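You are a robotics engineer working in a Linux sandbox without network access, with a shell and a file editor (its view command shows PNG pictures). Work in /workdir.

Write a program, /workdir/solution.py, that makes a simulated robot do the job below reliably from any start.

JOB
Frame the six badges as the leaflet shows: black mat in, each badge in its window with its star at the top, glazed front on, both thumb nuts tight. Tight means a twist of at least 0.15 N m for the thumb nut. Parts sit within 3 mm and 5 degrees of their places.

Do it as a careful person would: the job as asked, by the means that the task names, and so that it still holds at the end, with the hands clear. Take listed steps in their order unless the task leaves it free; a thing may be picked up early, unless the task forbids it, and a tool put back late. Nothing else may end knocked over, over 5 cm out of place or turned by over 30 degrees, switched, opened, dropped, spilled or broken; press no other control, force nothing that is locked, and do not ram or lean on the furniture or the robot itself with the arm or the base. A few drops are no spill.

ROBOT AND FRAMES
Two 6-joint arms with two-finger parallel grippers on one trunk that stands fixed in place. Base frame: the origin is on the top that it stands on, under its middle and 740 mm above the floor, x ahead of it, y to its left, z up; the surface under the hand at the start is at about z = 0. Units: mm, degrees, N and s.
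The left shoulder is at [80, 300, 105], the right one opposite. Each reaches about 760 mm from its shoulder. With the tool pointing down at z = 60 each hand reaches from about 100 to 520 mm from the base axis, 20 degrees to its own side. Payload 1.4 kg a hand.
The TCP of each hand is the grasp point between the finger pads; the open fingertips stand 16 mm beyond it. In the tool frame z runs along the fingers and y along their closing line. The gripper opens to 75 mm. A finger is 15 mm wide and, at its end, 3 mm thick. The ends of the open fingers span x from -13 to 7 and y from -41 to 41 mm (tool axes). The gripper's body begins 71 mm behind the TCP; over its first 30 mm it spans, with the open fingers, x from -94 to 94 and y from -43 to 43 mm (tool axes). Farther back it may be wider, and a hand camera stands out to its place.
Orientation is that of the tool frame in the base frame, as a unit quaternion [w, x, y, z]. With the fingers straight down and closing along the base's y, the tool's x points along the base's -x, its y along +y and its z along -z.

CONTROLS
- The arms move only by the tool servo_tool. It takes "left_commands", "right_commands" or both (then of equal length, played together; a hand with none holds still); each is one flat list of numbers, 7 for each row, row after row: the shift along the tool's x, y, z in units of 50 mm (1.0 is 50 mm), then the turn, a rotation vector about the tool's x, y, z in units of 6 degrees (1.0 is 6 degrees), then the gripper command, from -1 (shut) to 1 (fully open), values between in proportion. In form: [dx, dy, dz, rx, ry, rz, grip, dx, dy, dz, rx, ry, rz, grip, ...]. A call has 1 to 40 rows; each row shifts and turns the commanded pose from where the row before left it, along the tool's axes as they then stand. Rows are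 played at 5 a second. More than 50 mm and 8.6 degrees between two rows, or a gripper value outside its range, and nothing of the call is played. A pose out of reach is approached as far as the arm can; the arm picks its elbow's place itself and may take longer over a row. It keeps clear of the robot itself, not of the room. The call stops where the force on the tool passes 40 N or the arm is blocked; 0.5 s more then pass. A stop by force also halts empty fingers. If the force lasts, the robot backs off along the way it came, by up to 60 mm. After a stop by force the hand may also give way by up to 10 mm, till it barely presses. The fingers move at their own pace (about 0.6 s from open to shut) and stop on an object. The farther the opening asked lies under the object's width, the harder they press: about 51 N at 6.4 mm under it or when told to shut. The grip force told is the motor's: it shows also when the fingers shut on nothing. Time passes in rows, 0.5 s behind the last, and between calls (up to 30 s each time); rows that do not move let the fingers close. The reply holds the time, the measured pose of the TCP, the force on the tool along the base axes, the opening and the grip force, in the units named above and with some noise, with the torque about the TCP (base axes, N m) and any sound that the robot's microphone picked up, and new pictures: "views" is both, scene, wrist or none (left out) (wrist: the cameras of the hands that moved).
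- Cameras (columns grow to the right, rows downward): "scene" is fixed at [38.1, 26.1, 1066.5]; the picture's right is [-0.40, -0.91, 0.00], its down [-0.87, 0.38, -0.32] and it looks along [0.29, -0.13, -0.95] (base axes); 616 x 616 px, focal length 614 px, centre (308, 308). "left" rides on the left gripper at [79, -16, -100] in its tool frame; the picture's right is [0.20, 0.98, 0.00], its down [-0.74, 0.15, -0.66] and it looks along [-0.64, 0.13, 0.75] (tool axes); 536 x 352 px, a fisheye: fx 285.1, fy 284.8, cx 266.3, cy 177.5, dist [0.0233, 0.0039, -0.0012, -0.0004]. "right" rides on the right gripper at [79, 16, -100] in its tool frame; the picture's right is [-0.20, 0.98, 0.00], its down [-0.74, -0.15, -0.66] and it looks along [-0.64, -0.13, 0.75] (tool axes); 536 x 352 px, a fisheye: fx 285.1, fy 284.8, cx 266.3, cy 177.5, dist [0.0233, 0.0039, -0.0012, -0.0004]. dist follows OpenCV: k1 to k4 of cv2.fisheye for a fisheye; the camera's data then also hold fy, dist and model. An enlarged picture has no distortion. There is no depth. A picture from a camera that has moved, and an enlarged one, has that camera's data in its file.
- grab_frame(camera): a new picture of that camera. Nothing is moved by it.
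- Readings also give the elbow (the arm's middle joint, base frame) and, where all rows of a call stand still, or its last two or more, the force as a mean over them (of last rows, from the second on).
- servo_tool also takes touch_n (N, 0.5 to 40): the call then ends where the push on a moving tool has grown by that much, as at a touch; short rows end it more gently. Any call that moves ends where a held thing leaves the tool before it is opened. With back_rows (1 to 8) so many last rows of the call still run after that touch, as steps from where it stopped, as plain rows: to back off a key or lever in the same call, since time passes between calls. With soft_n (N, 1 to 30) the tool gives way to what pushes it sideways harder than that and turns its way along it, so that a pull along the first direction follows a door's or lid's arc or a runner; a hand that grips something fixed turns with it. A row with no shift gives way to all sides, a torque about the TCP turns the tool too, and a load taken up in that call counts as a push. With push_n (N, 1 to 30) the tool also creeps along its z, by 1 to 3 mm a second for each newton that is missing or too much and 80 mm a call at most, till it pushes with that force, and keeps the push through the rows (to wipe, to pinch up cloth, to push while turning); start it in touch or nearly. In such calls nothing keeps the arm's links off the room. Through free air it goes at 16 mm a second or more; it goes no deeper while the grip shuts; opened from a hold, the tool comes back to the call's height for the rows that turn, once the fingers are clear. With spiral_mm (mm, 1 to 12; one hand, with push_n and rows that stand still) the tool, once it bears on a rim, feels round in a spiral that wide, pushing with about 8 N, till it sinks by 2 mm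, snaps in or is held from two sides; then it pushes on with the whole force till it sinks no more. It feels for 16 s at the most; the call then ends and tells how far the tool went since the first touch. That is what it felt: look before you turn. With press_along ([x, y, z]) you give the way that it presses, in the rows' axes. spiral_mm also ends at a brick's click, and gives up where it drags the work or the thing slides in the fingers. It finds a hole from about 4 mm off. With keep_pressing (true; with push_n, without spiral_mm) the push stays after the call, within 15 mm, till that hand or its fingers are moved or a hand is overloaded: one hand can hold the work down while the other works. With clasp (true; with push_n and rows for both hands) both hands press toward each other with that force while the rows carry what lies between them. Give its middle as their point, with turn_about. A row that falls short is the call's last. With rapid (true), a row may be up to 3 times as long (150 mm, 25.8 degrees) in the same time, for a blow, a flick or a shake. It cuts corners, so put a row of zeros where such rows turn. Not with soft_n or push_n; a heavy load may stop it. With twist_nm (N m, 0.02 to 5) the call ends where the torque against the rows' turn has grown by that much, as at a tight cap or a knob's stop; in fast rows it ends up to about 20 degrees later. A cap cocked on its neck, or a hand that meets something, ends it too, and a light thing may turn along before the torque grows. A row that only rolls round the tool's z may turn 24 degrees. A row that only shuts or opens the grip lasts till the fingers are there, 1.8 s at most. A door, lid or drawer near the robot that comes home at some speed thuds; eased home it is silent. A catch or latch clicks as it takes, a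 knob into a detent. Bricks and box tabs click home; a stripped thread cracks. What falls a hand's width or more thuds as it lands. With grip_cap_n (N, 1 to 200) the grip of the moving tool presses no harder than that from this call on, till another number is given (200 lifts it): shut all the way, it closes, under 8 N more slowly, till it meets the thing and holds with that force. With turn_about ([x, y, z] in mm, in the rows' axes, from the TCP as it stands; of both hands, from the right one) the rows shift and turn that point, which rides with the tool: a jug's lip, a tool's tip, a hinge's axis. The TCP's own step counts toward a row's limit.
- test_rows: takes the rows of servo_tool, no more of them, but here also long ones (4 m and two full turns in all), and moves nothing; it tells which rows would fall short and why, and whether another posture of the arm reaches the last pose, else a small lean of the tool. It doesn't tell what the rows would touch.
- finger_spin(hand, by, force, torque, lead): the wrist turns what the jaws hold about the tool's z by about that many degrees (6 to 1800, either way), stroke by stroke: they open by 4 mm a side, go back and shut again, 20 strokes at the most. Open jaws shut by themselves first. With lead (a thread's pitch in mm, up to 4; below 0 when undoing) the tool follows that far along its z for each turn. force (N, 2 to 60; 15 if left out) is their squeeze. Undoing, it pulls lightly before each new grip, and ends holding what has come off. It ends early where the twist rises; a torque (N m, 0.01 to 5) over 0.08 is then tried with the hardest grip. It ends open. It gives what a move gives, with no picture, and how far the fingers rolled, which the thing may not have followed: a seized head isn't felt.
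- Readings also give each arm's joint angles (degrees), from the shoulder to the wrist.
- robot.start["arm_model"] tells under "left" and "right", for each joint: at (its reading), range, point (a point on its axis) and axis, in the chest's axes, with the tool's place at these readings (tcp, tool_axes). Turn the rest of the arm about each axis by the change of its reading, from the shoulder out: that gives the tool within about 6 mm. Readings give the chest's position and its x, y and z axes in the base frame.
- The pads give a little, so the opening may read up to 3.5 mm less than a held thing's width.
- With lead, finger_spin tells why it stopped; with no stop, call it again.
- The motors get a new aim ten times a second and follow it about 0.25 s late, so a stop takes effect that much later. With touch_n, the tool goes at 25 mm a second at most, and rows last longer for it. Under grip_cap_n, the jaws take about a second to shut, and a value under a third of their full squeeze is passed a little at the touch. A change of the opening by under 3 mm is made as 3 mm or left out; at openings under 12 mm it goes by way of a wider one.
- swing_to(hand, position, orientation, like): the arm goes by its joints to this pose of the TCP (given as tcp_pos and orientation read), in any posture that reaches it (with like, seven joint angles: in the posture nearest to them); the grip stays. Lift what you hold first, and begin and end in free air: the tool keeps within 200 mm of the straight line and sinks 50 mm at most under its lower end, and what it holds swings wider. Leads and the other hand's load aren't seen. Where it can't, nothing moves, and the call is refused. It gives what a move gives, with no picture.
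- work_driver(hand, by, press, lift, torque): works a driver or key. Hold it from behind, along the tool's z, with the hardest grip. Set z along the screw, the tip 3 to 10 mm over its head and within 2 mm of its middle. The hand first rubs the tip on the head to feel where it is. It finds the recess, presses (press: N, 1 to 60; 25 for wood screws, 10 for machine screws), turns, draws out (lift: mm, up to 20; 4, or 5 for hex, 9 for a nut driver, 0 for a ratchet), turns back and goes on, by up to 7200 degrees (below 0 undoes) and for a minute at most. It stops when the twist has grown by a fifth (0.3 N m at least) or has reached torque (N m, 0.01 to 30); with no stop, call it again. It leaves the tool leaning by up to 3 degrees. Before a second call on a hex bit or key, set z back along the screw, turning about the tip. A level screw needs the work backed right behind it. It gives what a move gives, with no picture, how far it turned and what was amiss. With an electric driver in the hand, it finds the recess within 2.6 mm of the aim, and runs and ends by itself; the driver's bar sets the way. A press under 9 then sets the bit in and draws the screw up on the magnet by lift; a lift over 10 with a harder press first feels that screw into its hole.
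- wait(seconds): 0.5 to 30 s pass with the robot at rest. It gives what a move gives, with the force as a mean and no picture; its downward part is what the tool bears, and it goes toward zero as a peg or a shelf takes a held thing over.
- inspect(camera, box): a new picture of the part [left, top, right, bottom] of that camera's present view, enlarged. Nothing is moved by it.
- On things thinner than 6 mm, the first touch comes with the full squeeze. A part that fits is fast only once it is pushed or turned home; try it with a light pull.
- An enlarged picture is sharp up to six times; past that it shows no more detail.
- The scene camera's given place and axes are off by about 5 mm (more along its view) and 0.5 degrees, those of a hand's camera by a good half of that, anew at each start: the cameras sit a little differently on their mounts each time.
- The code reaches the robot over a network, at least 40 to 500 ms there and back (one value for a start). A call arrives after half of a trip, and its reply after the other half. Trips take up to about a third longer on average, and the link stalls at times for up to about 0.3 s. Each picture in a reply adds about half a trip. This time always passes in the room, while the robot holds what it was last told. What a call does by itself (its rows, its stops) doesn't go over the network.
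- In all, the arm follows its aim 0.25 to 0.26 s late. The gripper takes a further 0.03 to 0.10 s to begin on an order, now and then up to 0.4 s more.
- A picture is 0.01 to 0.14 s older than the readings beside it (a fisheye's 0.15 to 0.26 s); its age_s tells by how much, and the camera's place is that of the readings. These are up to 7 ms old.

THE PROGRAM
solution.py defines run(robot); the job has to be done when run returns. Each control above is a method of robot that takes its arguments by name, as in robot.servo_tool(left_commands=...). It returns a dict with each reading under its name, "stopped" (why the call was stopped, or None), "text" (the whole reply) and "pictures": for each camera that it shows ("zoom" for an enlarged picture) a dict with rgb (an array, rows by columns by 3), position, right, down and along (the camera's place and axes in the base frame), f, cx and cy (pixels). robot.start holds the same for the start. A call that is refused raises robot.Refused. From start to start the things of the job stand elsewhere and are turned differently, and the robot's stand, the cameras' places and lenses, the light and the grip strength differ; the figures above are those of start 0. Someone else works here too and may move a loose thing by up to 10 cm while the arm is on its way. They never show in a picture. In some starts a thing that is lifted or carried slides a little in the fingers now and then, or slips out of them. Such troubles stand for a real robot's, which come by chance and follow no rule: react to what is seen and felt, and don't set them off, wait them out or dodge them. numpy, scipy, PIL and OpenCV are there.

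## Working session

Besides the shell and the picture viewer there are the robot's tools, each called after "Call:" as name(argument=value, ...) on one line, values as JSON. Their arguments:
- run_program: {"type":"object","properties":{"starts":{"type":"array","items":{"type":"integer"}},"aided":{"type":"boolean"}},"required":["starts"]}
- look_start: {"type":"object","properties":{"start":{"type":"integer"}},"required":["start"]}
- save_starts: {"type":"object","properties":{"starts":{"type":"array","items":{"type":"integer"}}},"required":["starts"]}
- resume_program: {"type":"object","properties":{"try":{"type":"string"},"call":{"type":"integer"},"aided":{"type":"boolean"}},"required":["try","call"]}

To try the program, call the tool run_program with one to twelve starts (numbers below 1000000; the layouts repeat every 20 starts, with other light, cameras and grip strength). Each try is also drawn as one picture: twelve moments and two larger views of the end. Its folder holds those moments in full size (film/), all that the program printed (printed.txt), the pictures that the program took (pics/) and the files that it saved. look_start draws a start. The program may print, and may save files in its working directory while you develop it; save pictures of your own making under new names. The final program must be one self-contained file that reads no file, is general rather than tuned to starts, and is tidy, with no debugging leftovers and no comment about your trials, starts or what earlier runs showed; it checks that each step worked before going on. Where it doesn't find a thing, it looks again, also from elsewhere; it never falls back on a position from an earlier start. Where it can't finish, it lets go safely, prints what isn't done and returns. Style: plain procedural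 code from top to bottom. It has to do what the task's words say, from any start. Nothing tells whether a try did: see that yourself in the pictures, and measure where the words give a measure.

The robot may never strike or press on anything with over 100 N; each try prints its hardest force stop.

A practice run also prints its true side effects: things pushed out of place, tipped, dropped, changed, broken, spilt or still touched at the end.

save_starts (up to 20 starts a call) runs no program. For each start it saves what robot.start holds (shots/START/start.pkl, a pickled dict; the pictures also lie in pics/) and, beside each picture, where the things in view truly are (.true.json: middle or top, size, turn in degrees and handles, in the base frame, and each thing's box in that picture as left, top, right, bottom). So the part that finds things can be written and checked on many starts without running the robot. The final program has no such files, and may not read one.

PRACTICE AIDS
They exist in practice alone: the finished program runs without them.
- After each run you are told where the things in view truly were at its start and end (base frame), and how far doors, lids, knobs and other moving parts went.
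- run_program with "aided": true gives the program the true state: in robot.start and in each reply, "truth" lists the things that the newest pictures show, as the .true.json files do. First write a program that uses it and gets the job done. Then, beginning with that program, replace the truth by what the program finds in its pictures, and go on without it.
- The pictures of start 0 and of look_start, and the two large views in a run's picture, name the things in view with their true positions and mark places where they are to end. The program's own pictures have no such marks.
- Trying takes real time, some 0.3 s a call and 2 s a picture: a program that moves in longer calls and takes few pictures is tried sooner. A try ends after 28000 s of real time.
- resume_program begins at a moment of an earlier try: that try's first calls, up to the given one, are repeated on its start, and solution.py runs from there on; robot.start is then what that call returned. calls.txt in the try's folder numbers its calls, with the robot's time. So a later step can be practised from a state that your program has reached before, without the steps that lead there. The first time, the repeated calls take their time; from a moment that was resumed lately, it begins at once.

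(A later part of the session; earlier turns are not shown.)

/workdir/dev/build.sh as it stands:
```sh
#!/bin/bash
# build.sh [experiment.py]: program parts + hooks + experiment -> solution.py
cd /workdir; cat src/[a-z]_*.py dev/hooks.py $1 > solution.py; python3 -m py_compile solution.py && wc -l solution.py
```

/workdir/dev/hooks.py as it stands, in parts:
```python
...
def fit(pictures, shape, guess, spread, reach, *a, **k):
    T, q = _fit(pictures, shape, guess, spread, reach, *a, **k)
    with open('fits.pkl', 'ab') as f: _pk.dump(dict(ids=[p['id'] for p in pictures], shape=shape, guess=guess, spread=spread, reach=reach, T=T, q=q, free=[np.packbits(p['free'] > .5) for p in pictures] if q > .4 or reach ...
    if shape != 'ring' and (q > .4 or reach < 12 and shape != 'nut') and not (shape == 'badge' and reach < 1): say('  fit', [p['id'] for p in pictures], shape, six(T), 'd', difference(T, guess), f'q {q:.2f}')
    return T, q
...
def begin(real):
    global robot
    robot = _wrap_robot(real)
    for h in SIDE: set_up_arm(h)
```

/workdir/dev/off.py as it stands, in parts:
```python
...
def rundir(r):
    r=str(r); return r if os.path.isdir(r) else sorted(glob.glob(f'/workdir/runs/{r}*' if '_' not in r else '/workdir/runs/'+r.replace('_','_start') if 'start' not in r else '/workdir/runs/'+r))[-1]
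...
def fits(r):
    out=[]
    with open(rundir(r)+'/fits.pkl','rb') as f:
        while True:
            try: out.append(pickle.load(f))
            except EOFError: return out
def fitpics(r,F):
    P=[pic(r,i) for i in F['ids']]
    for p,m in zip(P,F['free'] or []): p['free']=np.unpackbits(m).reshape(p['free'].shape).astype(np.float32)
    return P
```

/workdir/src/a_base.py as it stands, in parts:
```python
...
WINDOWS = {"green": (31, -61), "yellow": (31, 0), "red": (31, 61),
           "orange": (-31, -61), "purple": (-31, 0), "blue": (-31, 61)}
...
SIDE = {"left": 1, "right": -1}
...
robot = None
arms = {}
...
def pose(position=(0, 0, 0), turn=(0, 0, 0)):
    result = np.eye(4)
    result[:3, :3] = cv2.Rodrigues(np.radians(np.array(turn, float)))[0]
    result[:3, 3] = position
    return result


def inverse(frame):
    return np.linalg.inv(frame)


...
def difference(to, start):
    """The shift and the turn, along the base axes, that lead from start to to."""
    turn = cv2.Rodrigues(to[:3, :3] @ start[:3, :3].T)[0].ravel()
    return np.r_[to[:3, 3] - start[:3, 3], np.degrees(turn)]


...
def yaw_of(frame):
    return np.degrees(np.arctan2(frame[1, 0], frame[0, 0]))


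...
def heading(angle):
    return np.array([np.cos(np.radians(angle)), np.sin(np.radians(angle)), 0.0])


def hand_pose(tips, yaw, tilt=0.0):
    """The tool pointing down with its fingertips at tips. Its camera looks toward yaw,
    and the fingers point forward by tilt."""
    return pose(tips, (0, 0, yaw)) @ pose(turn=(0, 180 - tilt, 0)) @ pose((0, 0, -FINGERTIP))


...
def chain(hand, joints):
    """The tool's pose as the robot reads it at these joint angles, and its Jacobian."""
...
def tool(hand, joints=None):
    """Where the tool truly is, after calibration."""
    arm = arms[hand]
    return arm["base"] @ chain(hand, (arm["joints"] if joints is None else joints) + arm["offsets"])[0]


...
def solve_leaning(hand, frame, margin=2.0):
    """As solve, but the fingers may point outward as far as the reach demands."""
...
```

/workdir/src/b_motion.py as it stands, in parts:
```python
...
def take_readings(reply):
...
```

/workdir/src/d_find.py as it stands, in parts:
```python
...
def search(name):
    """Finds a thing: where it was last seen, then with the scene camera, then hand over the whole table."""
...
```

View /workdir/tmp/a.png

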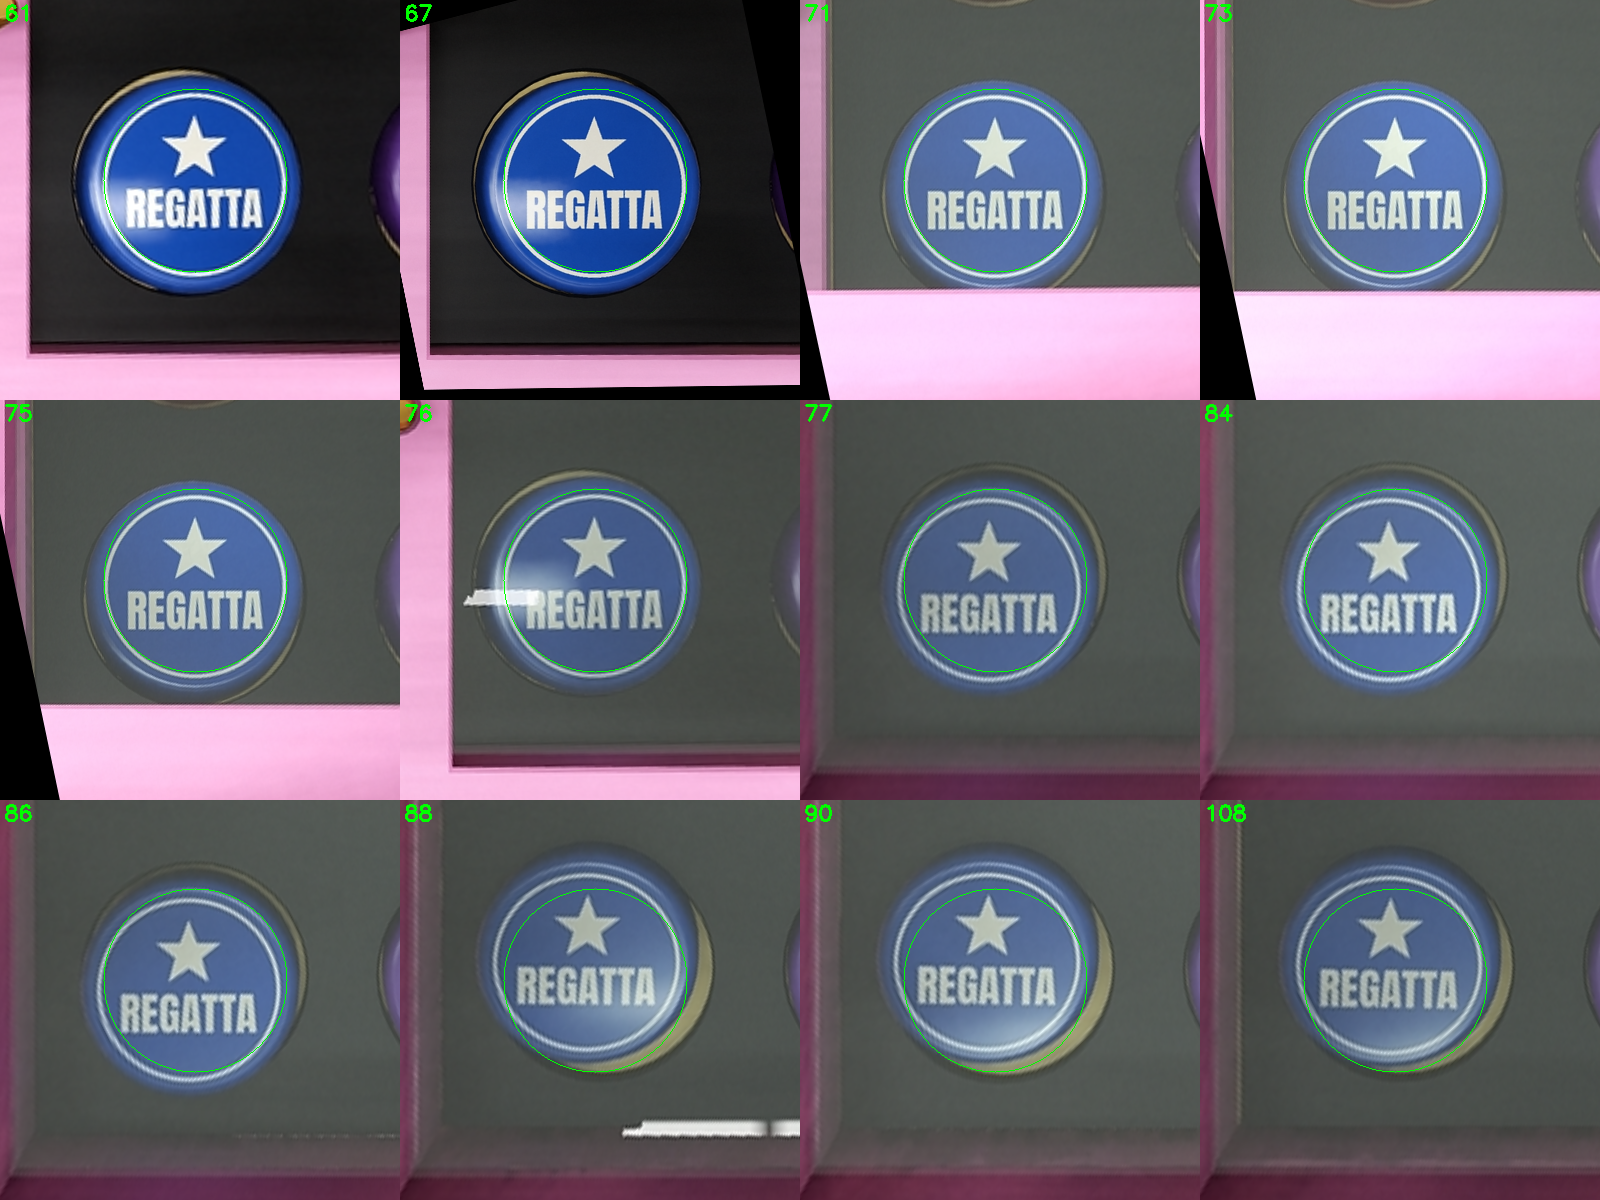

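```bash
cd /workdir/dev; cat > t11.py <<'E'
"badge poses in the box frame through a run"
from off import *
r=sys.argv[1]; FF=fits(r)
log=open(rundir(r)+'/log.txt').read().split('\n')
for f in FF:
    if f['shape'] not in('front','display','box') or f['q']<.75 or f['ids'][0]<int(sys.argv[2]): continue
    i=f['ids'][0]; p=fitpics(r,f)[0]
    if p['cam']=='scene': continue
    B=f['T'] if f['shape']!='front' else f['T']@pose((0,0,-15))
    if np.linalg.norm(B[:3,3]-p['things']['box'][:3,3])>8: continue
    out=''
    for n,(x,y) in WINDOWS.items():
        g=B@pose((x,y,-5)); T,q=fit([p],'badge',g,(4,4,1,1,1,8),3)
        e=difference(inverse(g)@T,np.eye(4)); out+=f' | {n[0]} {e[0]:4.1f} {e[1]:4.1f} {e[5]:4.1f}' if q>.7 else ' |'+' '*17
    print(f"{i:3d} {p['cam'][0]} {f['shape'][:3]} yaw {yaw_of(B):5.2f}",out)
E
python3 t11.py 023_27 50
```

```text
 62 l box yaw -1.20  | g  0.2 -0.2 -0.8 | y  1.2  0.7 -0.2 | r  0.4  1.3  2.9 | o  0.7  0.8 -3.2 | p  0.8  0.2  0.0 | b  1.0  1.5 -0.4
 71 l box yaw -0.39  | g  0.1  0.2 -2.7 | y  1.0  1.0 -1.4 | r  0.5  1.2  0.0 | o  0.6  0.7 -2.7 | p  0.8  0.3  0.1 | b  1.1  1.6 -0.6
 72 l box yaw -0.78  | g  0.2 -0.3 -0.8 | y  1.2  0.7 -0.1 | r  0.5  1.2 -0.5 | o  0.7  0.8 -3.0 | p  0.8  0.2  0.1 | b  1.0  1.5 -0.4
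 81 l box yaw -1.01  | g  0.2  0.2 -2.5 | y  0.9  1.1 -1.5 | r  0.4  1.2  0.2 | o  0.8  1.2 -0.2 | p  0.8  0.3  0.6 | b  1.1  1.7 -0.4
 82 l box yaw -0.73  | g  0.2 -0.3 -0.8 | y  1.2  0.7 -0.2 | r  0.5  1.2 -0.6 | o  1.1  1.1 -0.4 | p  0.8  0.2  0.1 | b  1.0  1.5 -0.4
 92 l dis yaw -1.12  | g  0.8 -0.4 -0.3 | y  1.5  0.5  0.3 | r  0.4  0.9 -0.1 |                  | p  1.1 -0.5  0.6 | b  0.9  0.8  0.0
 93 l dis yaw -1.27  | g  0.9 -0.5 -0.3 | y  1.5  0.4  0.2 | r  0.4  0.9 -0.2 | o  1.7  0.4  0.2 | p  1.1 -0.5  0.6 | b  0.9  0.7  0.1
 94 l dis yaw -1.28  | g  0.9 -0.5 -0.4 | y  1.5  0.4  0.1 | r  0.4  0.9 -0.2 |                  | p  1.1 -0.5  0.6 | b  0.9  0.7 -0.0
 95 l fro yaw -0.73  | g -0.7  0.2 -0.8 | y  0.3  1.2 -0.3 | r -0.4  1.7 -0.5 | o  0.1  1.6 -0.4 | p -0.1  0.8  0.1 | b  0.1  2.0 -0.4
 95 l dis yaw -1.03  | g  0.8 -0.4 -0.3 | y  1.4  0.5  0.1 | r  0.5  0.9 -0.2 | o  1.6  0.3  0.1 | p  1.1 -0.4  0.4 | b  1.0  0.9 -0.1
 96 l fro yaw -0.31  |                  | y  0.3  1.6 -0.2 | r -0.4  2.0 -0.4 |                  | p -0.1  1.1  0.1 | b  0.1  2.4 -0.4
105 l fro yaw -0.82  |                  | y  0.3  1.6 -0.2 | r -0.4  2.0 -0.5 |                  | p -0.2  1.1  0.1 | b  0.1  2.4 -0.3
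107 l fro yaw -0.88  |                  | y  0.3  1.6 -0.2 | r -0.4  2.1 -0.5 |                  | p -0.1  1.1  0.1 | b  0.1  2.4 -0.3
109 l fro yaw -0.80  |                  | y  1.3  1.7 -0.8 | r  1.5  1.7 -0.4 |                  | p  1.3  1.7 -0.5 | b  1.3  1.1  1.9
111 l fro yaw  0.14  |                  | y  1.3  1.7 -0.8 | r  1.5  1.7 -0.4 |                  | p  1.3  1.7 -0.5 | b  1.3  1.1  1.9
113 l fro yaw -0.06  |                  | y  1.3  1.7 -0.8 | r  1.5  1.7 -0.5 |                  | p  1.3  1.7 -0.6 | b  1.3  1.1  1.9
115 l fro yaw -0.07  |                  | y  1.3  1.7 -0.8 | r  1.5  1.7 -0.5 |                  | p  1.4  1.7 -0.4 | b  1.3  1.1  1.9
117 l fro yaw  0.02  |                  | y  1.3  1.7 -0.7 | r  1.4  1.7 -0.5 |                  | p  1.5  1.7 -0.5 | b  1.4  1.1  1.9
119 l fro yaw -0.06  |                  | y  1.3  1.7 -0.7 | r  1.4  1.7 -0.5 |                  | p  1.5  1.6 -0.5 | b  1.5  1.0  1.9
121 l fro yaw -0.18  |                  | y  1.3  1.7 -0.6 | r  1.3  1.7 -0.5 |                  | p  1.7  1.6 -0.3 | b  1.5  1.0  2.0
123 l fro yaw -0.29  |                  | y  1.2  1.7 -0.7 | r  1.1  1.7 -0.3 |                  | p  1.8  1.6 -0.5 | b  1.6  1.0  2.0
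125 l fro yaw -0.46  |                  | y  1.1  1.7 -0.7 | r  1.1  1.6 -0.3 |                  | p  1.8  1.6 -0.4 | b  1.7  0.9  2.1
127 l fro yaw -0.34  |                  | y  1.2  1.7 -0.7 | r  1.1  1.6 -0.4 |                  | p  1.9  1.6 -0.5 | b  1.7  0.9  2.1
129 l fro yaw -0.70  |                  | y  1.2  1.7 -0.7 | r  1.1  1.6 -0.4 |                  | p  1.9  1.5 -0.3 | b  1.7  0.9  2.1
131 r fro yaw -0.94  |                  | y  1.0  2.0  0.0 | r  0.9  2.0  0.1 | o  1.5  2.2 -0.6 | p  1.8  2.0 -0.4 | b  1.5  1.6  1.0
142 r fro yaw -1.04  |                  | y  1.0  2.1 -0.5 | r  0.9  2.1 -0.3 |                  | p  1.7  2.0 -0.3 | b  1.6  1.4  1.8
144 r fro yaw -1.10  |                  | y  1.0  2.2 -0.5 | r  0.9  2.2 -0.2 |                  | p  1.7  2.1 -0.2 | b  1.5  1.6  1.3
146 r fro yaw -0.97  |                  | y  0.3  0.8 -2.2 | r  0.7  0.4 -1.4 |                  | p -0.6  1.9 -1.5 | b  1.3  1.5  0.7
148 r fro yaw -0.88  |                  | y  0.3  0.8 -2.0 | r  0.7  0.4 -1.4 |                  | p -0.6  1.9 -1.4 | b  1.3  1.4  1.1
150 r fro yaw -0.91  |                  | y  0.3  0.8 -2.1 | r  0.7  0.4 -1.2 |                  | p -0.6  1.9 -1.4 | b  1.3  1.4  1.2
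152 r fro yaw -0.40  |                  | y  1.1  1.2  2.1 | r  0.0  1.3 -4.4 |                  | p  0.5  2.2 -2.9 | b -0.5  2.0  2.1
154 r fro yaw -0.71  |                  | y -0.5  0.6  0.2 | r -0.1  0.9 -5.1 |                  | p -0.2  2.0 -4.1 | b -0.5  2.0  1.5
156 r fro yaw -0.83  |                  | y -0.4  0.5  0.5 | r -0.1  0.9 -5.3 | o -0.6  1.8  2.1 | p -0.2  2.1 -4.3 | b -0.5  1.9  1.3
158 r fro yaw -0.30  |                  | y -0.4  0.6  0.3 | r -0.1  0.9 -4.9 | o -0.6  1.8  2.3 | p -0.2  1.9 -4.1 | b -0.5  2.1  1.1
160 r fro yaw -0.36  |                  | y -0.4  0.6  0.2 | r -0.1  0.8 -5.3 | o -0.6  1.8  2.0 | p -0.2  1.9 -3.4 | b -0.4  1.9  1.2
162 r fro yaw -0.28  |                  | y -0.4  0.7  0.5 | r -0.1  0.9 -4.9 | o -0.7  1.8  2.4 | p -0.3  2.1 -3.5 | b -0.5  2.0  1.3
164 r fro yaw -0.48  |                  | y -0.4  0.7  0.6 | r -0.1  0.9 -5.0 | o -0.6  1.9  2.4 | p -0.2  2.0 -4.1 | b -0.5  2.1  1.5
166 r fro yaw -0.43  |                  | y -0.4  0.7  0.4 | r -0.1  1.0 -5.3 | o -0.7  1.9  2.5 | p -0.2  2.0 -3.3 | b -0.5  2.1  1.7
168 r fro yaw -0.59  |                  | y -0.4  0.7  0.4 | r -0.1  0.9 -4.8 | o -0.6  1.9  2.3 | p -0.1  1.9 -3.4 | b -0.4  1.9  2.1
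170 r fro yaw -0.65  |                  | y -0.4  0.8  0.3 | r -0.1  1.1 -5.2 | o -0.5  1.9  2.3 | p -0.1  2.2 -3.7 | b -0.5  2.2  1.1
172 r fro yaw -0.55  |                  | y -0.3  0.9  0.4 | r -0.1  1.2 -5.2 | o -0.5  2.0  2.3 | p -0.1  2.2 -3.7 | b -0.4  2.1  1.7
174 r fro yaw -1.55  |                  | y -0.4  0.9  0.3 | r -0.1  1.2 -5.3 | o -0.6  2.1  2.4 | p -0.2  2.3 -3.7 | b -0.5  2.3  1.6
```

```bash
cd /workdir; sed -n '/STEP blue/,$p' runs/023_start27/log.txt | grep -E 'misplace|STEP|stroke|sink|watch_nut|relay|> p|fit.*(front|box)' | cut -c1-150 | awk '{print}' | head -120
```

```text
[257  569s] STEP blue True
[261  581s]   fit [62] box [296.21  48.15  27.5    0.18   0.24  -1.2 ] d [-2.26 -2.08  2.08  0.07 -0.22 -0.19] q 1.00
[262  581s]   misplacement green -> [ 0.79 -0.21 -0.08 -0.03 -0.02 -0.58]
[263  581s]   misplacement yellow -> [ 1.34  0.83 -0.38 -0.01 -0.02  0.11]
[264  581s]   misplacement red -> [ 0.11  1.67 -0.16 -0.02 -0.03  3.25]
[264  581s] > put_badge red
[264  581s] > pick_up left red [  0.     0.    10.3  127.28 127.28  45.  ]
[273  599s]   sink left 43.0->32.7 err [-0.85  0.6   1.11  0.17  0.19  0.  ] F [ 0.4 -0.2  2.5]
[275  603s]   sink left 33.8->46.7 err [ 0.86 -0.4   3.88 -0.36 -0.64  0.14] F [ 0.8  0.  -3. ]
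[283  619s]   sink left 41.3->34.3 err [-0.82  0.66  0.98 -0.04  0.11 -0.  ] F [1.6 1.  2.6]
[285  622s]   sink left 34.0->56.0 err [ 1.72 -2.21  5.29 -0.55 -0.81 -0.16] F [ 0.5  0.6 -2.7]
[286  622s]   misplacement red -> [-1.36  1.72  1.06  0.11 -0.09 -0.09]
[290  630s]   fit [71] box [297.08  49.76  27.2    0.09   0.31  -0.39] d [ 0.67 -0.73 -0.03  0.09  0.31  1.61] q 0.99
[293  635s]   fit [72] box [298.05  50.39  27.27   0.3    0.1   -0.78] d [ 0.97  0.63  0.07  0.21 -0.21 -0.39] q 1.00
[294  635s]   misplacement green -> [ 0.75 -0.44 -0.01  0.   -0.03 -0.67]
[295  635s]   misplacement yellow -> [ 1.41  0.64  0.27 -0.07 -0.06  0.05]
[296  635s]   misplacement red -> [ 0.51  0.95  0.1  -0.08 -0.07 -0.22]
[297  635s]   misplacement orange -> [ 1.25 -0.02 -0.01 -0.07 -0.05 -3.01]
[297  635s] > put_badge orange
[297  635s] > pick_up right orange [  -0.     -0.     10.3    90.    155.88 -120.  ]
[305  657s]   sink right 41.4->31.4 err [ 0.03  1.15  0.97 -0.05  0.1  -0.  ] F [ 0.8 -0.5  3.4]
[307  660s]   sink right 32.3->45.4 err [ 2.03  2.19 -2.17  0.16 -0.3   0.  ] F [ 0.5  0.3 -2.9]
[312  670s]   sink right 40.9->32.7 err [-0.18  0.48  0.96 -0.16  0.04  0.  ] F [ 0.1 -0.2  2.6]
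[314  673s]   sink right 32.5->54.5 err [ 2.23  2.87 -1.17  0.37 -0.18 -0.1 ] F [ 1.2 -0.1 -3. ]
[315  673s]   misplacement orange -> [-0.31 -0.56  1.84 -0.58 -0.09 -0.35]
[319  683s]   fit [81] box [296.85  48.06  28.01   0.09   0.37  -1.01] d [0.46 0.15 1.71 0.09 0.37 0.98] q 0.95
[322  688s]   fit [82] box [298.56  50.87  27.38   0.35   0.02  -0.73] d [ 1.71  2.81 -0.64  0.26 -0.35  0.29] q 1.00
[323  688s]   misplacement green -> [ 0.73 -0.39 -0.05  0.   -0.04 -0.67]
[324  688s]   misplacement yellow -> [ 1.41  0.49 -0.15 -0.03 -0.05  0.06]
[325  688s]   misplacement red -> [ 0.47  0.92 -0.21 -0.01 -0.07 -0.22]
[326  688s]   misplacement orange -> [ 1.54  0.33 -0.07 -0.05 -0.05 -0.21]
[327  688s]   misplacement purple -> [ 1.08 -0.3   0.32 -0.05 -0.07  0.36]
[328  688s]   misplacement blue -> [ 0.95  0.69 -0.27 -0.09 -0.01 -0.18]
[328  688s] STEP g True
[328  688s] > put_front
[330  697s]   fit [89] front [398.21 305.39  26.53  -0.32  -0.05  -0.8 ] d [ 3.65  3.52 -7.47 -0.32 -0.04  1.2 ] q 0.84
[330  697s]   fit [89] front [398.25 305.42  26.41  -0.32  -0.08  -0.8 ] d [ 3.68  3.55 -7.59 -0.32 -0.07  1.2 ] q 0.85
[330  697s]   fit [89] front [298.11  97.83  22.89  -0.43   0.26  -0.8 ] d [  2.55   2.96 -11.11  -0.43   0.26   1.2 ] q 0.57
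[330  697s]   fit [89] front [299.59  99.39  16.55  -1.15  -0.93  -0.99] d [  4.03   4.52 -17.45  -1.16  -0.92   1.  ] q 0.54
[330  697s] > pick_up left front [ -75.    0.    7.    0. -180.   90.]
[333  707s]   fit [90] front [393.26 306.17  33.27   0.12   0.26  -1.19] d [ 0.05 -0.22  6.74  0.12  0.26  0.81] q 1.00
[336  713s]   fit [91] front [393.14 306.84  33.86   0.51   0.29  -0.83] d [-0.12  0.67  0.6   0.39  0.02  0.36] q 0.99
[337  716s]   sink left 53.9->41.2 err [-0.28 -0.49  1.03 -0.    0.    0.16] F [0.4 1.4 2.7]
[339  719s]   sink left 41.6->55.2 err [-2.6   0.51  1.71  0.07 -0.25 -0.  ] F [ 0.1  0.3 -4.9]
[343  728s]   fit [92] front [299.85  50.26  76.56  -0.04  -0.06  -0.9 ] d [ 0.01  0.42 -0.32 -0.23  0.01 -0.06] q 0.94
[343  728s]   misplacement front -> [ 1.6   4.43 33.32 -0.06  0.28  0.22]
[350  743s]   fit [93] front [297.9   44.22  70.38  -0.21  -0.2   -1.24] d [-0.04 -0.53 -0.01  0.08  0.08 -0.01] q 0.99
[350  743s]   misplacement front -> [-0.19 -1.11 27.72 -0.11  0.11  0.03]
[351  746s]   sink left 77.7->65.9 err [ 0.09  0.18 -0.01  0.16 -0.17  0.09] F [1.8 0.4 1.3]
[352  746s]   fit [94] front [298.1   44.25  58.7   -0.03  -0.41  -1.11] d [ 0.09 -0.29 -0.16  0.03 -0.04  0.04] q 0.99
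[352  746s]   misplacement front -> [ 0.37 -1.66 16.27 -0.05 -0.06  0.17]
[353  749s]   sink left 65.9->50.7 err [-0.2   0.43  0.08  0.   -0.   -0.09] F [ 0.  -0.5 -0.6]
[354  750s]   sink left 50.8->48.3 err [ 0.51 -0.39  1.89 -0.    0.    0.16] F [-0.3 -1.1  1.9]
[356  753s]   sink left 50.3->72.3 err [ 1.85 -2.01  3.86 -1.24 -0.68  0.06] F [-0.1  0.4 -2.8]
[359  756s]   fit [95] front [297.69  49.08  42.02   0.23   0.47  -0.73] d [-0.18  3.16 -0.41  0.21  0.81  0.55] q 0.99
[359  756s]   misplacement front -> [ 1.3  -1.01  0.03  0.06  0.39  0.3 ]
[359  756s] STEP g True
[359  756s] > put_nut left nut
[362  765s]   fit [96] front [298.09  48.79  41.77   0.16  -0.09  -0.31] d [ 1.69 -1.32 -0.23 -0.   -0.18  0.72] q 1.00
[370  776s] > pick_up left nut [ -0.     0.     7.   173.87 -46.59 165.  ]
[379  791s]   sink left 44.6->31.0 err [-1.08 -0.49  1.81  0.01  0.12  0.11] F [0.1 1.3 2.6]
[381  795s]   sink left 32.1->45.0 err [ 4.58 -0.4   4.78 -0.31 -1.93 -0.02] F [ 0.4  1.  -1.9]
[385  805s]   fit [105] front [295.98  47.59  41.25   0.23  -0.04  -0.82] d [-2.11 -1.21 -0.52  0.07  0.06 -0.51] q 0.97
[386  805s]   watch_nut [ 1.17  1.71 20.8 ] F [0.5 0.8 2.3]
[388  808s]   fit [107] front [295.59  46.9   41.27   0.14   0.04  -0.88] d [-0.39 -0.69  0.02 -0.09  0.08 -0.06] q 0.97
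[389  808s]   watch_nut [ 0.44  0.86 11.27] F [-0.5  1.7  1.8]
[390  811s]   sink left 75.3->67.0 err [-0.74 -0.41  3.53  0.25  0.06  0.09] F [0.2 2.5 8.5]
[391  811s]   fit [109] front [294.85  47.17  41.28   0.26   0.03  -0.8 ] d [-0.73  0.27  0.    0.12 -0.01  0.08] q 0.98
[392  811s]   watch_nut [0.54 0.26 6.03] F [0.2 2.5 8.5]
[394  821s]   stroke left None
[396  828s]   fit [111] front [294.3   47.18  41.56   0.25   0.08   0.14] d [-0.55  0.01  0.29 -0.01  0.05  0.94] q 0.96
[402  845s]   stroke left None
[404  852s]   fit [113] front [293.16  46.06  42.27   0.01   0.26  -0.06] d [-1.14 -1.12  0.71 -0.23  0.18 -0.2 ] q 0.96
[410  869s]   stroke left None
[412  876s]   fit [115] front [293.19  46.13  42.34   0.02   0.24  -0.07] d [ 0.04  0.07  0.07  0.   -0.02 -0.01] q 0.97
[418  893s]   stroke left None
[420  901s]   fit [117] front [293.58  46.53  42.28   0.02   0.23   0.02] d [ 0.39  0.39 -0.07  0.01 -0.02  0.09] q 0.97
[426  917s]   stroke left None
[428  924s]   fit [119] front [293.27  46.82  41.81   0.2    0.21  -0.06] d [-0.31  0.29 -0.47  0.18 -0.02 -0.08] q 0.97
[434  942s]   stroke left None
[436  950s]   fit [121] front [293.7   46.97  41.64   0.26   0.08  -0.18] d [ 0.43  0.15 -0.17  0.06 -0.12 -0.13] q 0.97
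[442  966s]   stroke left None
[444  974s]   fit [123] front [292.98  46.59  41.83   0.17   0.21  -0.29] d [-0.72 -0.38  0.19 -0.09  0.13 -0.1 ] q 0.97
[450  990s]   stroke left None
[452  998s]   fit [125] front [292.56  46.63  41.89   0.17   0.18  -0.46] d [-0.42  0.04  0.06  0.   -0.03 -0.18] q 0.97
[458 1014s]   stroke left None
[460 1021s]   fit [127] front [292.94  46.37  41.62   0.2    0.17  -0.34] d [ 0.38 -0.26 -0.27  0.03 -0.01  0.13] q 0.97
[467 1040s]   stroke left 162.1493680845931
[469 1045s]   fit [129] front [292.63  45.95  42.27  -0.02   0.13  -0.7 ] d [-0.3  -0.42  0.65 -0.23 -0.04 -0.36] q 0.96
[475 1057s]   stroke left 21.291001382730997
[475 1057s]   misplacement left nut -> [ 0.69  0.08  0.73 -0.    0.01 -0.  ]
[475 1057s] STEP left_nut True
[475 1057s] > put_nut right nut
[479 1070s]   fit [131] front [296.25  47.18  40.42  -0.24  -0.25  -0.94] d [ 3.61  1.23 -1.85 -0.21 -0.37 -0.24] q 0.93
[487 1084s] > relay nut
[487 1084s] > pick_up left nut [  -0.     -0.      7.    173.87   46.59 -165.  ]
[497 1103s]   sink left 44.9->31.1 err [ 0.32 -0.25  0.52  0.12 -0.1  -0.  ] F [0.4 1.4 2.5]
[499 1106s]   sink left 30.5->45.1 err [ 4.76  1.32  4.6   0.79 -2.11 -0.03] F [ 0.5  0.6 -2.7]
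[503 1119s]   sink left 33.0->21.4 err [-0.58  0.39  0.46  0.32  0.05  0.01] F [0.3 0.  6. ]
[504 1120s]   sink left 21.9->19.4 err [0.  0.  2.4 0.  0.  0. ] F [ 1.7 -1.2  7.3]
[506 1123s]   sink left 19.0->41.0 err [ 1.06 -2.36  3.48 -1.24 -0.5   0.14] F [ 0.   0.2 -1.7]
[506 1123s] > pick_up right nut [  0.    -0.     7.   173.87 -46.59 -15.  ]
[514 1142s]   sink right 33.7->20.4 err [-0.81  1.25  0.16  0.09  0.07 -0.  ] F [0.3 0.1 2.3]
[516 1146s]   sink right 18.0->34.4 err [ 1.14  2.63  0.98  0.7  -0.31 -0.01] F [ 0.7  0.6 -3.5]
[520 1157s]   fit [142] front [295.98  46.26  39.06  -0.47  -0.18  -1.04] d [-0.27 -0.93 -1.36 -0.23  0.07 -0.1 ] q 0.90
[521 1157s]   watch_nut [ 0.04  0.95 20.96] F [-0.1 -0.4  1.1]
[524 1162s]   fit [144] front [296.38  46.51  40.29  -0.39  -0.27  -1.1 ] d [ 0.4   0.26  1.23  0.08 -0.09 -0.06] q 0.90
[525 1162s]   watch_nut [-0.57 -0.13 10.17] F [ 0.1 -0.4  2.1]
[526 1165s]   sink right 69.7->62.5 err [ 3.73  4.3   4.82  1.1  -1.    0.13] F [-0.3  0.4  4.9]
[527 1165s]   fit [146] front [295.33  45.58  40.23  -0.26  -0.19  -0.97] d [-1.04 -0.94 -0.06  0.13  0.08  0.12] q 0.92
[528 1165s]   watch_nut [4.71 5.03 8.2 ] F [-0.3  0.4  4.9]
[529 1168s]   sink right 67.3->73.5 err [-1.73 -2.79 -2.03 -0.86  0.38 -0.35] F [ 0.3  0.9 -3.3]
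[533 1175s]   fit [148] front [295.36  45.73  40.09  -0.37  -0.21  -0.88] d [ 0.03  0.15 -0.14 -0.11 -0.02  0.09] q 0.93
[534 1175s]   watch_nut [ 0.14 -0.02 12.32] F [ 0.2 -1.2  1.2]
[535 1178s]   sink right 71.6->62.3 err [-1.19 -0.17  4.94 -0.13 -0.1   0.  ] F [-0.6 -0.2  4.6]
[536 1178s]   fit [150] front [295.46  45.91  39.98  -0.36  -0.27  -0.91] d [ 0.1   0.18 -0.11  0.01 -0.06 -0.04] q 0.89
[537 1178s]   watch_nut [-1.08 -0.34  8.01] F [-0.6 -0.2  4.6]
[538 1180s]   sink right 67.2->73.3 err [ 3.72  2.55 -1.27  0.31 -0.87 -0.13] F [ 2.2 -0.1 -3.1]
[544 1193s]   fit [152] front [295.72  45.78  40.49  -0.33  -0.27  -0.4 ] d [ 0.26 -0.13  0.51  0.03  0.    0.51] q 0.90
[545 1193s]   watch_nut [-1.05  0.96 11.32] F [0.5 0.1 1. ]
```

```bash
cd /workdir/dev; cat > t12.py <<'E'
"changes of badge poses between successive front fits, with the log lines between"
from off import *
import re
r=sys.argv[1]; FF=fits(r)
log=open(rundir(r)+'/log.txt').read().split('\n')
last={}; lastline=None; seen=set()
for f in FF:
    if f['shape'] not in('front',) or f['q']<.75 or f['ids'][0] in seen: continue
    i=f['ids'][0]; p=fitpics(r,f)[0]; seen.add(i)
    if p['cam']=='scene' or 'box' not in p['things']: continue
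    B=f['T']@pose((0,0,-15))
    if np.linalg.norm(B[:3,3]-p['things']['box'][:3,3])>5: continue
    now={}
    for n,(x,y) in WINDOWS.items():
        g=B@pose((x,y,-5)); T,q=fit([p],'badge',g,(4,4,1,1,1,8),3)
        if q>.7: now[n]=difference(inverse(g)@T,np.eye(4))[[0,1,5]]
    ln=[k for k,l in enumerate(log) if f'fit [{i}] front' in l][0]
    d={n:now[n]-last[n] for n in now if n in last}
    if lastline:
        between=[l for l in log[lastline:ln+4] if re.search('sink|watch_nut',l)]
        big=d and (max(np.abs(v[2]) for v in d.values())>.9 or max(np.hypot(*v[:2]) for v in d.values())>.7)
        sinks=[l for l in log[lastline:ln] if 'sink' in l]
        if big or (sinks and len(sinks)<2):
            print(i,'JUMP' if big else 'calm',' '.join(f'{n[0]}{v.round(1)}' for n,v in d.items()))
            for l in between[-3:]: print('      ',l[:120])
    last=now; lastline=ln
E
for r in 023_21 023_32 023_23 022_0; do echo == $r; python3 t12.py $r; done
```

```text
== 023_21
84 JUMP y[-0.   0.3 -0. ] r[-0.   0.4 -0.1] b[0.  0.4 1.7]
90 JUMP y[0. 0. 0.] r[ 0.  0. -0.] b[ 0.   0.  -1.5]
       [296  652s]   sink left 42.7->29.4 err [-0.16 -0.16  0.33  0.13  0.12 -0.  ] F [-0.7  0.7  1.7]
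       [298  656s]   sink left 28.3->43.4 err [ 2.85 -0.38  4.65  0.01 -1.38  0.08] F [ 0.8  0.9 -3.7]
       [302  664s]   watch_nut [ 2.42  2.58 22.  ] F [0.4 0.1 1.4]
94 JUMP y[ 0.9 -1.8 -1.8] r[ 0.7 -3.  -2.6] b[ 1.6 -1.   1.8]
       [308  675s]   watch_nut [ 0.26 -0.43 12.02] F [0.5 1.4 2. ]
       [309  679s]   sink left 72.1->63.1 err [-0.29  0.7   2.85  0.26  0.04 -0.01] F [0.8 1.  7.2]
       [311  679s]   watch_nut [-1.    0.43  5.83] F [0.8 1.  7.2]
124 JUMP r[-0.3  0.7 -1.4]
       [428 1018s]   sink right 34.5->21.3 err [-0.5  -0.22  0.28 -0.09 -0.07  0.  ] F [ 0.5 -0.3  3.1]
       [430 1022s]   sink right 20.4->35.3 err [ 1.16  3.04  1.43  0.46 -0.22 -0.01] F [ 1.1  0.1 -3.2]
       [434 1029s]   watch_nut [-0.96 -0.63 20.03] F [ 0.4 -1.3  2. ]
128 JUMP p[-0.1  0.3 -1.3]
       [442 1046s]   watch_nut [-0.41  0.61 13.12] F [ 0.2 -0.5  1.9]
       [443 1049s]   sink right 73.9->63.7 err [ 0.13  0.26  3.1  -0.36 -0.05 -0.11] F [ 0.4 -0.7  6.7]
       [445 1049s]   watch_nut [-0.4   0.43  5.91] F [ 0.4 -0.7  6.7]
130 JUMP p[ 0.1 -0.3  1. ]
       [445 1049s]   watch_nut [-0.4   0.43  5.91] F [ 0.4 -0.7  6.7]
== 023_32
76 JUMP p[ 0.1 -0.5  2.1] b[-0.1 -0.4  1.5]
       [273  652s]   sink left 40.7->29.3 err [-0.45  0.08  9.37  0.01 -0.11  0.  ] F [ 1.   1.3 11.4]
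       [274  654s]   sink left 38.7->36.2 err [-0.32  0.1   1.71  0.12  0.01 -0.  ] F [ 1.4  1.2 13. ]
       [276  658s]   sink left 39.2->61.2 err [ 0.01 -1.08 -9.18  0.2  -0.56  0.12] F [-0.5  1.3 -2.4]
77 JUMP p[-0.   0.5 -2.1] b[ 0.1  0.4 -1.4]
87 calm y[-0. -0. -0.] r[ 0.  -0.  -0.1] p[-0.  0.  0.] b[-0.  0. -0.]
       [305  719s]   watch_nut [ 0.18  0.24 12.84] F [0.1 1.6 1.4]
       [306  723s]   sink left 73.4->63.6 err [-0.16 -0.03  2.89 -0.    0.   -0.16] F [-0.1  2.2  6.9]
       [308  723s]   watch_nut [-0.19  0.23  5.84] F [-0.1  2.2  6.9]
118 JUMP p[ 0.   0.2 -1.2]
       [425 1071s]   sink right 36.0->21.1 err [-0.54 -0.33 -0.51 -0.16  0.02  0.  ] F [ 0.2 -0.2  2. ]
       [427 1075s]   sink right 19.4->35.1 err [ 1.32  1.83  0.94  0.16 -0.02 -0.  ] F [ 1.7 -0.6 -3.5]
       [431 1083s]   watch_nut [-0.82  1.31 21.37] F [-0.3 -1.   2.6]
120 JUMP p[-0.  -0.1  1.4]
       [431 1083s]   watch_nut [-0.82  1.31 21.37] F [-0.3 -1.   2.6]
       [434 1088s]   watch_nut [-0.34 -0.5  10.91] F [-0.6 -0.5  0.8]
       [435 1092s]   sink right 71.6->63.7 err [ 0.21  0.54  3.06  0.05 -0.36  0.02] F [1.5 1.4 6.8]
122 calm r[-0.1 -0.7 -0.4] p[-0.1  0.1 -0.2]
       [434 1088s]   watch_nut [-0.34 -0.5  10.91] F [-0.6 -0.5  0.8]
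       [435 1092s]   sink right 71.6->63.7 err [ 0.21  0.54  3.06  0.05 -0.36  0.02] F [1.5 1.4 6.8]
       [437 1092s]   watch_nut [-0.4   0.47  5.58] F [1.5 1.4 6.8]
== 023_23
88 JUMP y[ 1.3 -1.2 -1. ] r[ 0.4 -1.5 -0.9] p[ 0.9 -1.  -0.8] b[ 5.5  0.3 -1.2]
       [342  752s]   watch_nut [ 0.56  0.48 12.06] F [0.  1.6 1.2]
       [343  755s]   sink left 72.5->63.5 err [ 0.24 -0.08  3.28  0.16  0.02  0.  ] F [0.5 1.9 7.4]
       [345  755s]   watch_nut [-0.45 -0.5   5.94] F [0.5 1.9 7.4]
110 JUMP y[0.  0.6 0.3] r[-0.   0.8 -0.8] p[0.1 0.5 0.3] b[0.4 3.6 0.2]
117 JUMP y[-0.  0. -0.] r[-0.   0.3 -1.4]
       [445 1040s]   watch_nut [-0.34  0.09 23.42] F [0.3 1.2 2.9]
       [448 1043s]   watch_nut [ 0.36  0.27 11.28] F [ 0.2 -0.5  2.2]
       [449 1046s]   sink left 72.9->64.7 err [-0.54 -0.15  3.12  0.2  -0.28  0.1 ] F [1.  1.  6.4]
119 JUMP g[-0.1  0.   1.7] r[ 0.  -0.3  0.3] o[-0.1  0.  -0. ]
       [448 1043s]   watch_nut [ 0.36  0.27 11.28] F [ 0.2 -0.5  2.2]
       [449 1046s]   sink left 72.9->64.7 err [-0.54 -0.15  3.12  0.2  -0.28  0.1 ] F [1.  1.  6.4]
       [451 1046s]   watch_nut [-0.06 -0.12  5.7 ] F [1.  1.  6.4]
121 JUMP g[-0.  -0.1 -0. ] r[0.1 0.  0.9] o[ 0.  -0.1 -2.3]
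       [451 1046s]   watch_nut [-0.06 -0.12  5.7 ] F [1.  1.  6.4]
125 JUMP g[-0.1 -0.1  1.1] y[-0.1  0.   0. ] r[-0.1 -0.  -0.5] o[-0.1  0.   0.1] p[-0.   0.1  0.1]
139 JUMP g[-0.  -0.   1.2] y[0.  0.  0.1] r[ 0.   0.1 -0.4]
== 022_0
10 calm y[ 0. -0. -0.] r[ 0.  -0.  -0.1] p[ 0.  0. -0.] b[ 0.1  0.  -0.1]
       [298  717s]   watch_nut [ 0.04  0.4  12.3 ] F [0.2 1.2 1.8]
       [299  721s]   sink left 74.1->64.8 err [ 0.11  0.15  2.56  0.16 -0.01  0.  ] F [1.4 0.2 7.2]
       [301  721s]   watch_nut [0.26 0.15 5.88] F [1.4 0.2 7.2]
32 JUMP r[-0.1  0.6 -1.3]
45 JUMP r[-0.   0.1  0.3] p[-0.   0.1 -1.2] b[-0.   0.   0.5]
       [425 1092s]   watch_nut [ 0.44  0.37 22.49] F [ 0.5 -0.6  2.3]
       [428 1097s]   watch_nut [-0.3  -0.21 10.79] F [ 2.  -0.1  2.1]
47 JUMP r[ 0.1 -0.3 -0.3] p[-0.3 -0.2  1.2] b[-0.1  0.1 -0.1]
       [428 1097s]   watch_nut [-0.3  -0.21 10.79] F [ 2.  -0.1  2.1]
       [429 1101s]   sink right 72.6->64.8 err [ 0.57  0.35  3.61 -0.08 -0.33 -0.11] F [ 0.7 -1.2  4.1]
       [431 1101s]   watch_nut [ 0.42 -0.01  6.03] F [ 0.7 -1.2  4.1]
```

```bash
cd /workdir; cat dev/k1.py dev/k2.py | cut -c1-220; python3 - <<'E'
import pickle
for s in (0,3,7): 
    d=pickle.load(open(f'/workdir/shots/{s}/start.pkl','rb')); print(d['left_tcp_pos'],d['right_tcp_pos'],d['left_joint angles'],d['arm_model']['left']['at'],d['arm_model']['left']['tcp'])
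print(d['arm_model']['left'])
E
```

```text
import sys; sys.path.insert(0,'dev')
from geo import *
exec(open('dev/lib0.py').read()); exec(open('dev/kin.py').read())
kin_init(pickle.load(open('shots/0/start.pkl','rb')))
for e in pickle.load(open('runs/004_start0/log.pkl','rb'))[:16:2]:
    h=e['cam']; r=e['read']; p,R=rd(r,h); a,B,J=fk(h,qread(r,h)); print(np.round(a-p,2),np.round(np.degrees(Rot.from_matrix(R@B.T).as_rotvec()),2))
q0=KIN['right']['at']
for z in(30,60,100,150,200):
  for tilt in(-10,0,10,20):
    ok=[r for r in range(100,640,5) if reachable('right',np.array([60+r,-300,z]),ori(0,tilt),q0) is not None]
    print(z,tilt,(ok[0],ok[-1]) if ok else None,end=' | ')
  print()
print(fk('right',np.array([0,60,2,30,90,0.]),True)[4])
import sys; sys.path.insert(0,'dev')
from c1 import *
exec(open('dev/lib0.py').read()); exec(open('dev/kin.py').read())
out=pickle.load(open('tmp/cal.pkl','rb'))
np.set_printoptions(linewidth=200,suppress=True,precision=2)
for s in(0,6,10):
  kin_init(pickle.load(open(f'shots/{s}/start.pkl','rb')))
  for h in('right','left'):
    T=[];D=[]
    for (ss,k),o in out.items():
        if ss!=s or not k.startswith(h): continue
        r=o['pic']['read']; q=qread(r,h); p,R,J=fk(h,q)
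        T.append(J[:3].T@np.array(r[h+'_ft_force'])*180/np.pi/1000+J[3:].T@np.array(r[h+'_torque'])); D.append(np.radians(q-o['qc']))
    T=np.array(T);D=np.array(D)
    fit=[np.polyfit(D[:,j],T[:,j],1) for j in range(6)]
    print(s,h,'kp',np.array(fit)[:,0],'icpt',np.array(fit)[:,1],'res',np.array([np.std(T[:,j]-np.polyval(fit[j],D[:,j])) for j in range(6)]),'lag lo/hi',np.degrees(np.percentile(D,[15,85],axis=0)).ravel())
[398.0, 293.1, 115.4] [399.1, -292.8, 122.0] [0.5, 24.7, 0.0, 76.6, 78.7, 89.0, 1.0] [0.54, 24.72, 0.0, 76.62, 78.73, 88.97, 0.95] [398.1, 293.1, 10.3]
[398.1, 292.2, 115.4] [399.0, -292.6, 122.4] [0.6, 24.8, 0.0, 76.4, 78.9, 88.8, 1.1] [0.6, 24.84, 0.0, 76.41, 78.9, 88.85, 1.14] [398.2, 292.2, 10.5]
[399.6, 291.9, 115.3] [400.5, -292.9, 122.9] [0.7, 24.9, 0.0, 76.3, 78.7, 89.0, 1.1] [0.71, 24.9, 0.0, 76.33, 78.68, 89.03, 1.12] [399.4, 292.1, 10.3]
{'at': [0.71, 24.9, 0.0, 76.33, 78.68, 89.03, 1.12], 'range': [[-148.0, 173.0], [-88.0, 118.0], [0.0, 0.0], [2.0, 175.0], [-88.0, 88.0], [2.0, 178.0], [-118.0, 118.0]], 'point': [[60.0, 300.0, -40.9], [80.0, 299.7, 0.0], [80.0, 299.7, 0.0], [191.2, 298.3, 239.5], [443.1, 295.2, 250.6], [482.7, 294.7, 176.7], [443.3, 294.6, 141.3]], 'axis': [[0.0, 0.0, -1.0], [0.0124, 0.9999, 0.0], [0.0, 0.0, 0.0], [0.0124, 0.9999, 0.0], [0.0124, 0.9999, 0.0], [0.9999, -0.0124, 0.0014], [-0.0012, 0.017, 0.9999]], 'slides': [False, False, False, False, False, False, False], 'tcp': [399.4, 292.1, 10.3], 'tool_axes': [[-1.0, -0.007, -0.0011], [-0.007, 0.9998, -0.017], [0.0012, -0.017, -0.9999]]}
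```

```bash
cd /workdir; cat > dev/x5.py <<'E'
def run(real):
    begin(real)
    cmd = {h: tool(h) for h in SIDE}; out = []
    def go(paths):
        n = max(len(p) for p in paths.values()); k = {}
        for h, path in paths.items():
            rows = []
            for q in list(path) + [path[-1]] * (n - len(path)):
                T = chain(h, q)[0]; s = difference(T, cmd[h]); R = cmd[h][:3, :3]
                rows += [*(s[:3] @ R / 50), *(s[3:] @ R / 6), 1.0]; cmd[h] = T
            k[h + '_commands'] = [float(v) for v in rows]
        r = take_readings(robot.servo_tool(**k))
        return r
    qc = {h: arms[h]['joints'].copy() for h in SIDE}
    def rec(tag, r):
        for h in SIDE: out.append(dict(tag=tag, h=h, qc=qc[h].copy(), q=arms[h]['joints'].copy(), F=np.r_[r[h + '_ft_force'], r[h + '_torque']], t=r['clock'], stop=r['stopped']))
    for rad, az, roll in ((330, 0, 0), (190, 0, 60), (270, -20, -60), (430, 0, 30)):
        goal = {h: solve_leaning(h, hand_pose(np.r_[60, SIDE[h] * 300, 100] + rad * heading(SIDE[h] * az), SIDE[h] * az + roll), 5) for h in SIDE}
        r = go({h: [qc[h] + (goal[h] - qc[h]) * s for s in np.linspace(0, 1, 26)[1:]] for h in SIDE}); qc.update(goal); rec(('arrive', rad), r)
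        pattern = np.array([.5, 1, -1, 1, 1, 1])
        at = 0
        for a in [3, *np.arange(2.5, -3.1, -.5), *np.arange(-2.5, 3.1, .5)]:
            r = go({h: [goal[h] + pattern * (at + (a - at) * s) for s in np.linspace(0, 1, 4 if abs(a - at) < 1 else 8)[1:]] for h in SIDE}); at = a
            qc.update({h: goal[h] + pattern * a for h in SIDE}); rec(('step', rad), r)
        for a, n in ((-3, 1), (3, 1), (-3, 3), (3, 3), (-3, 12), (3, 12)):
            r = go({h: [goal[h] + pattern * (at + (a - at) * s) for s in np.linspace(0, 1, max(n, 2) + 1)[1:]] for h in SIDE}); at = a
            qc.update({h: goal[h] + pattern * a for h in SIDE}); rec(('swing', rad, n), r)
            r = take_readings(robot.wait(seconds=1.0)); rec(('wait', rad, n), r)
    _pk.dump(out, open('fr.pkl', 'wb'))
E
dev/build.sh dev/x5.py
```

```text
1404 solution.py
```

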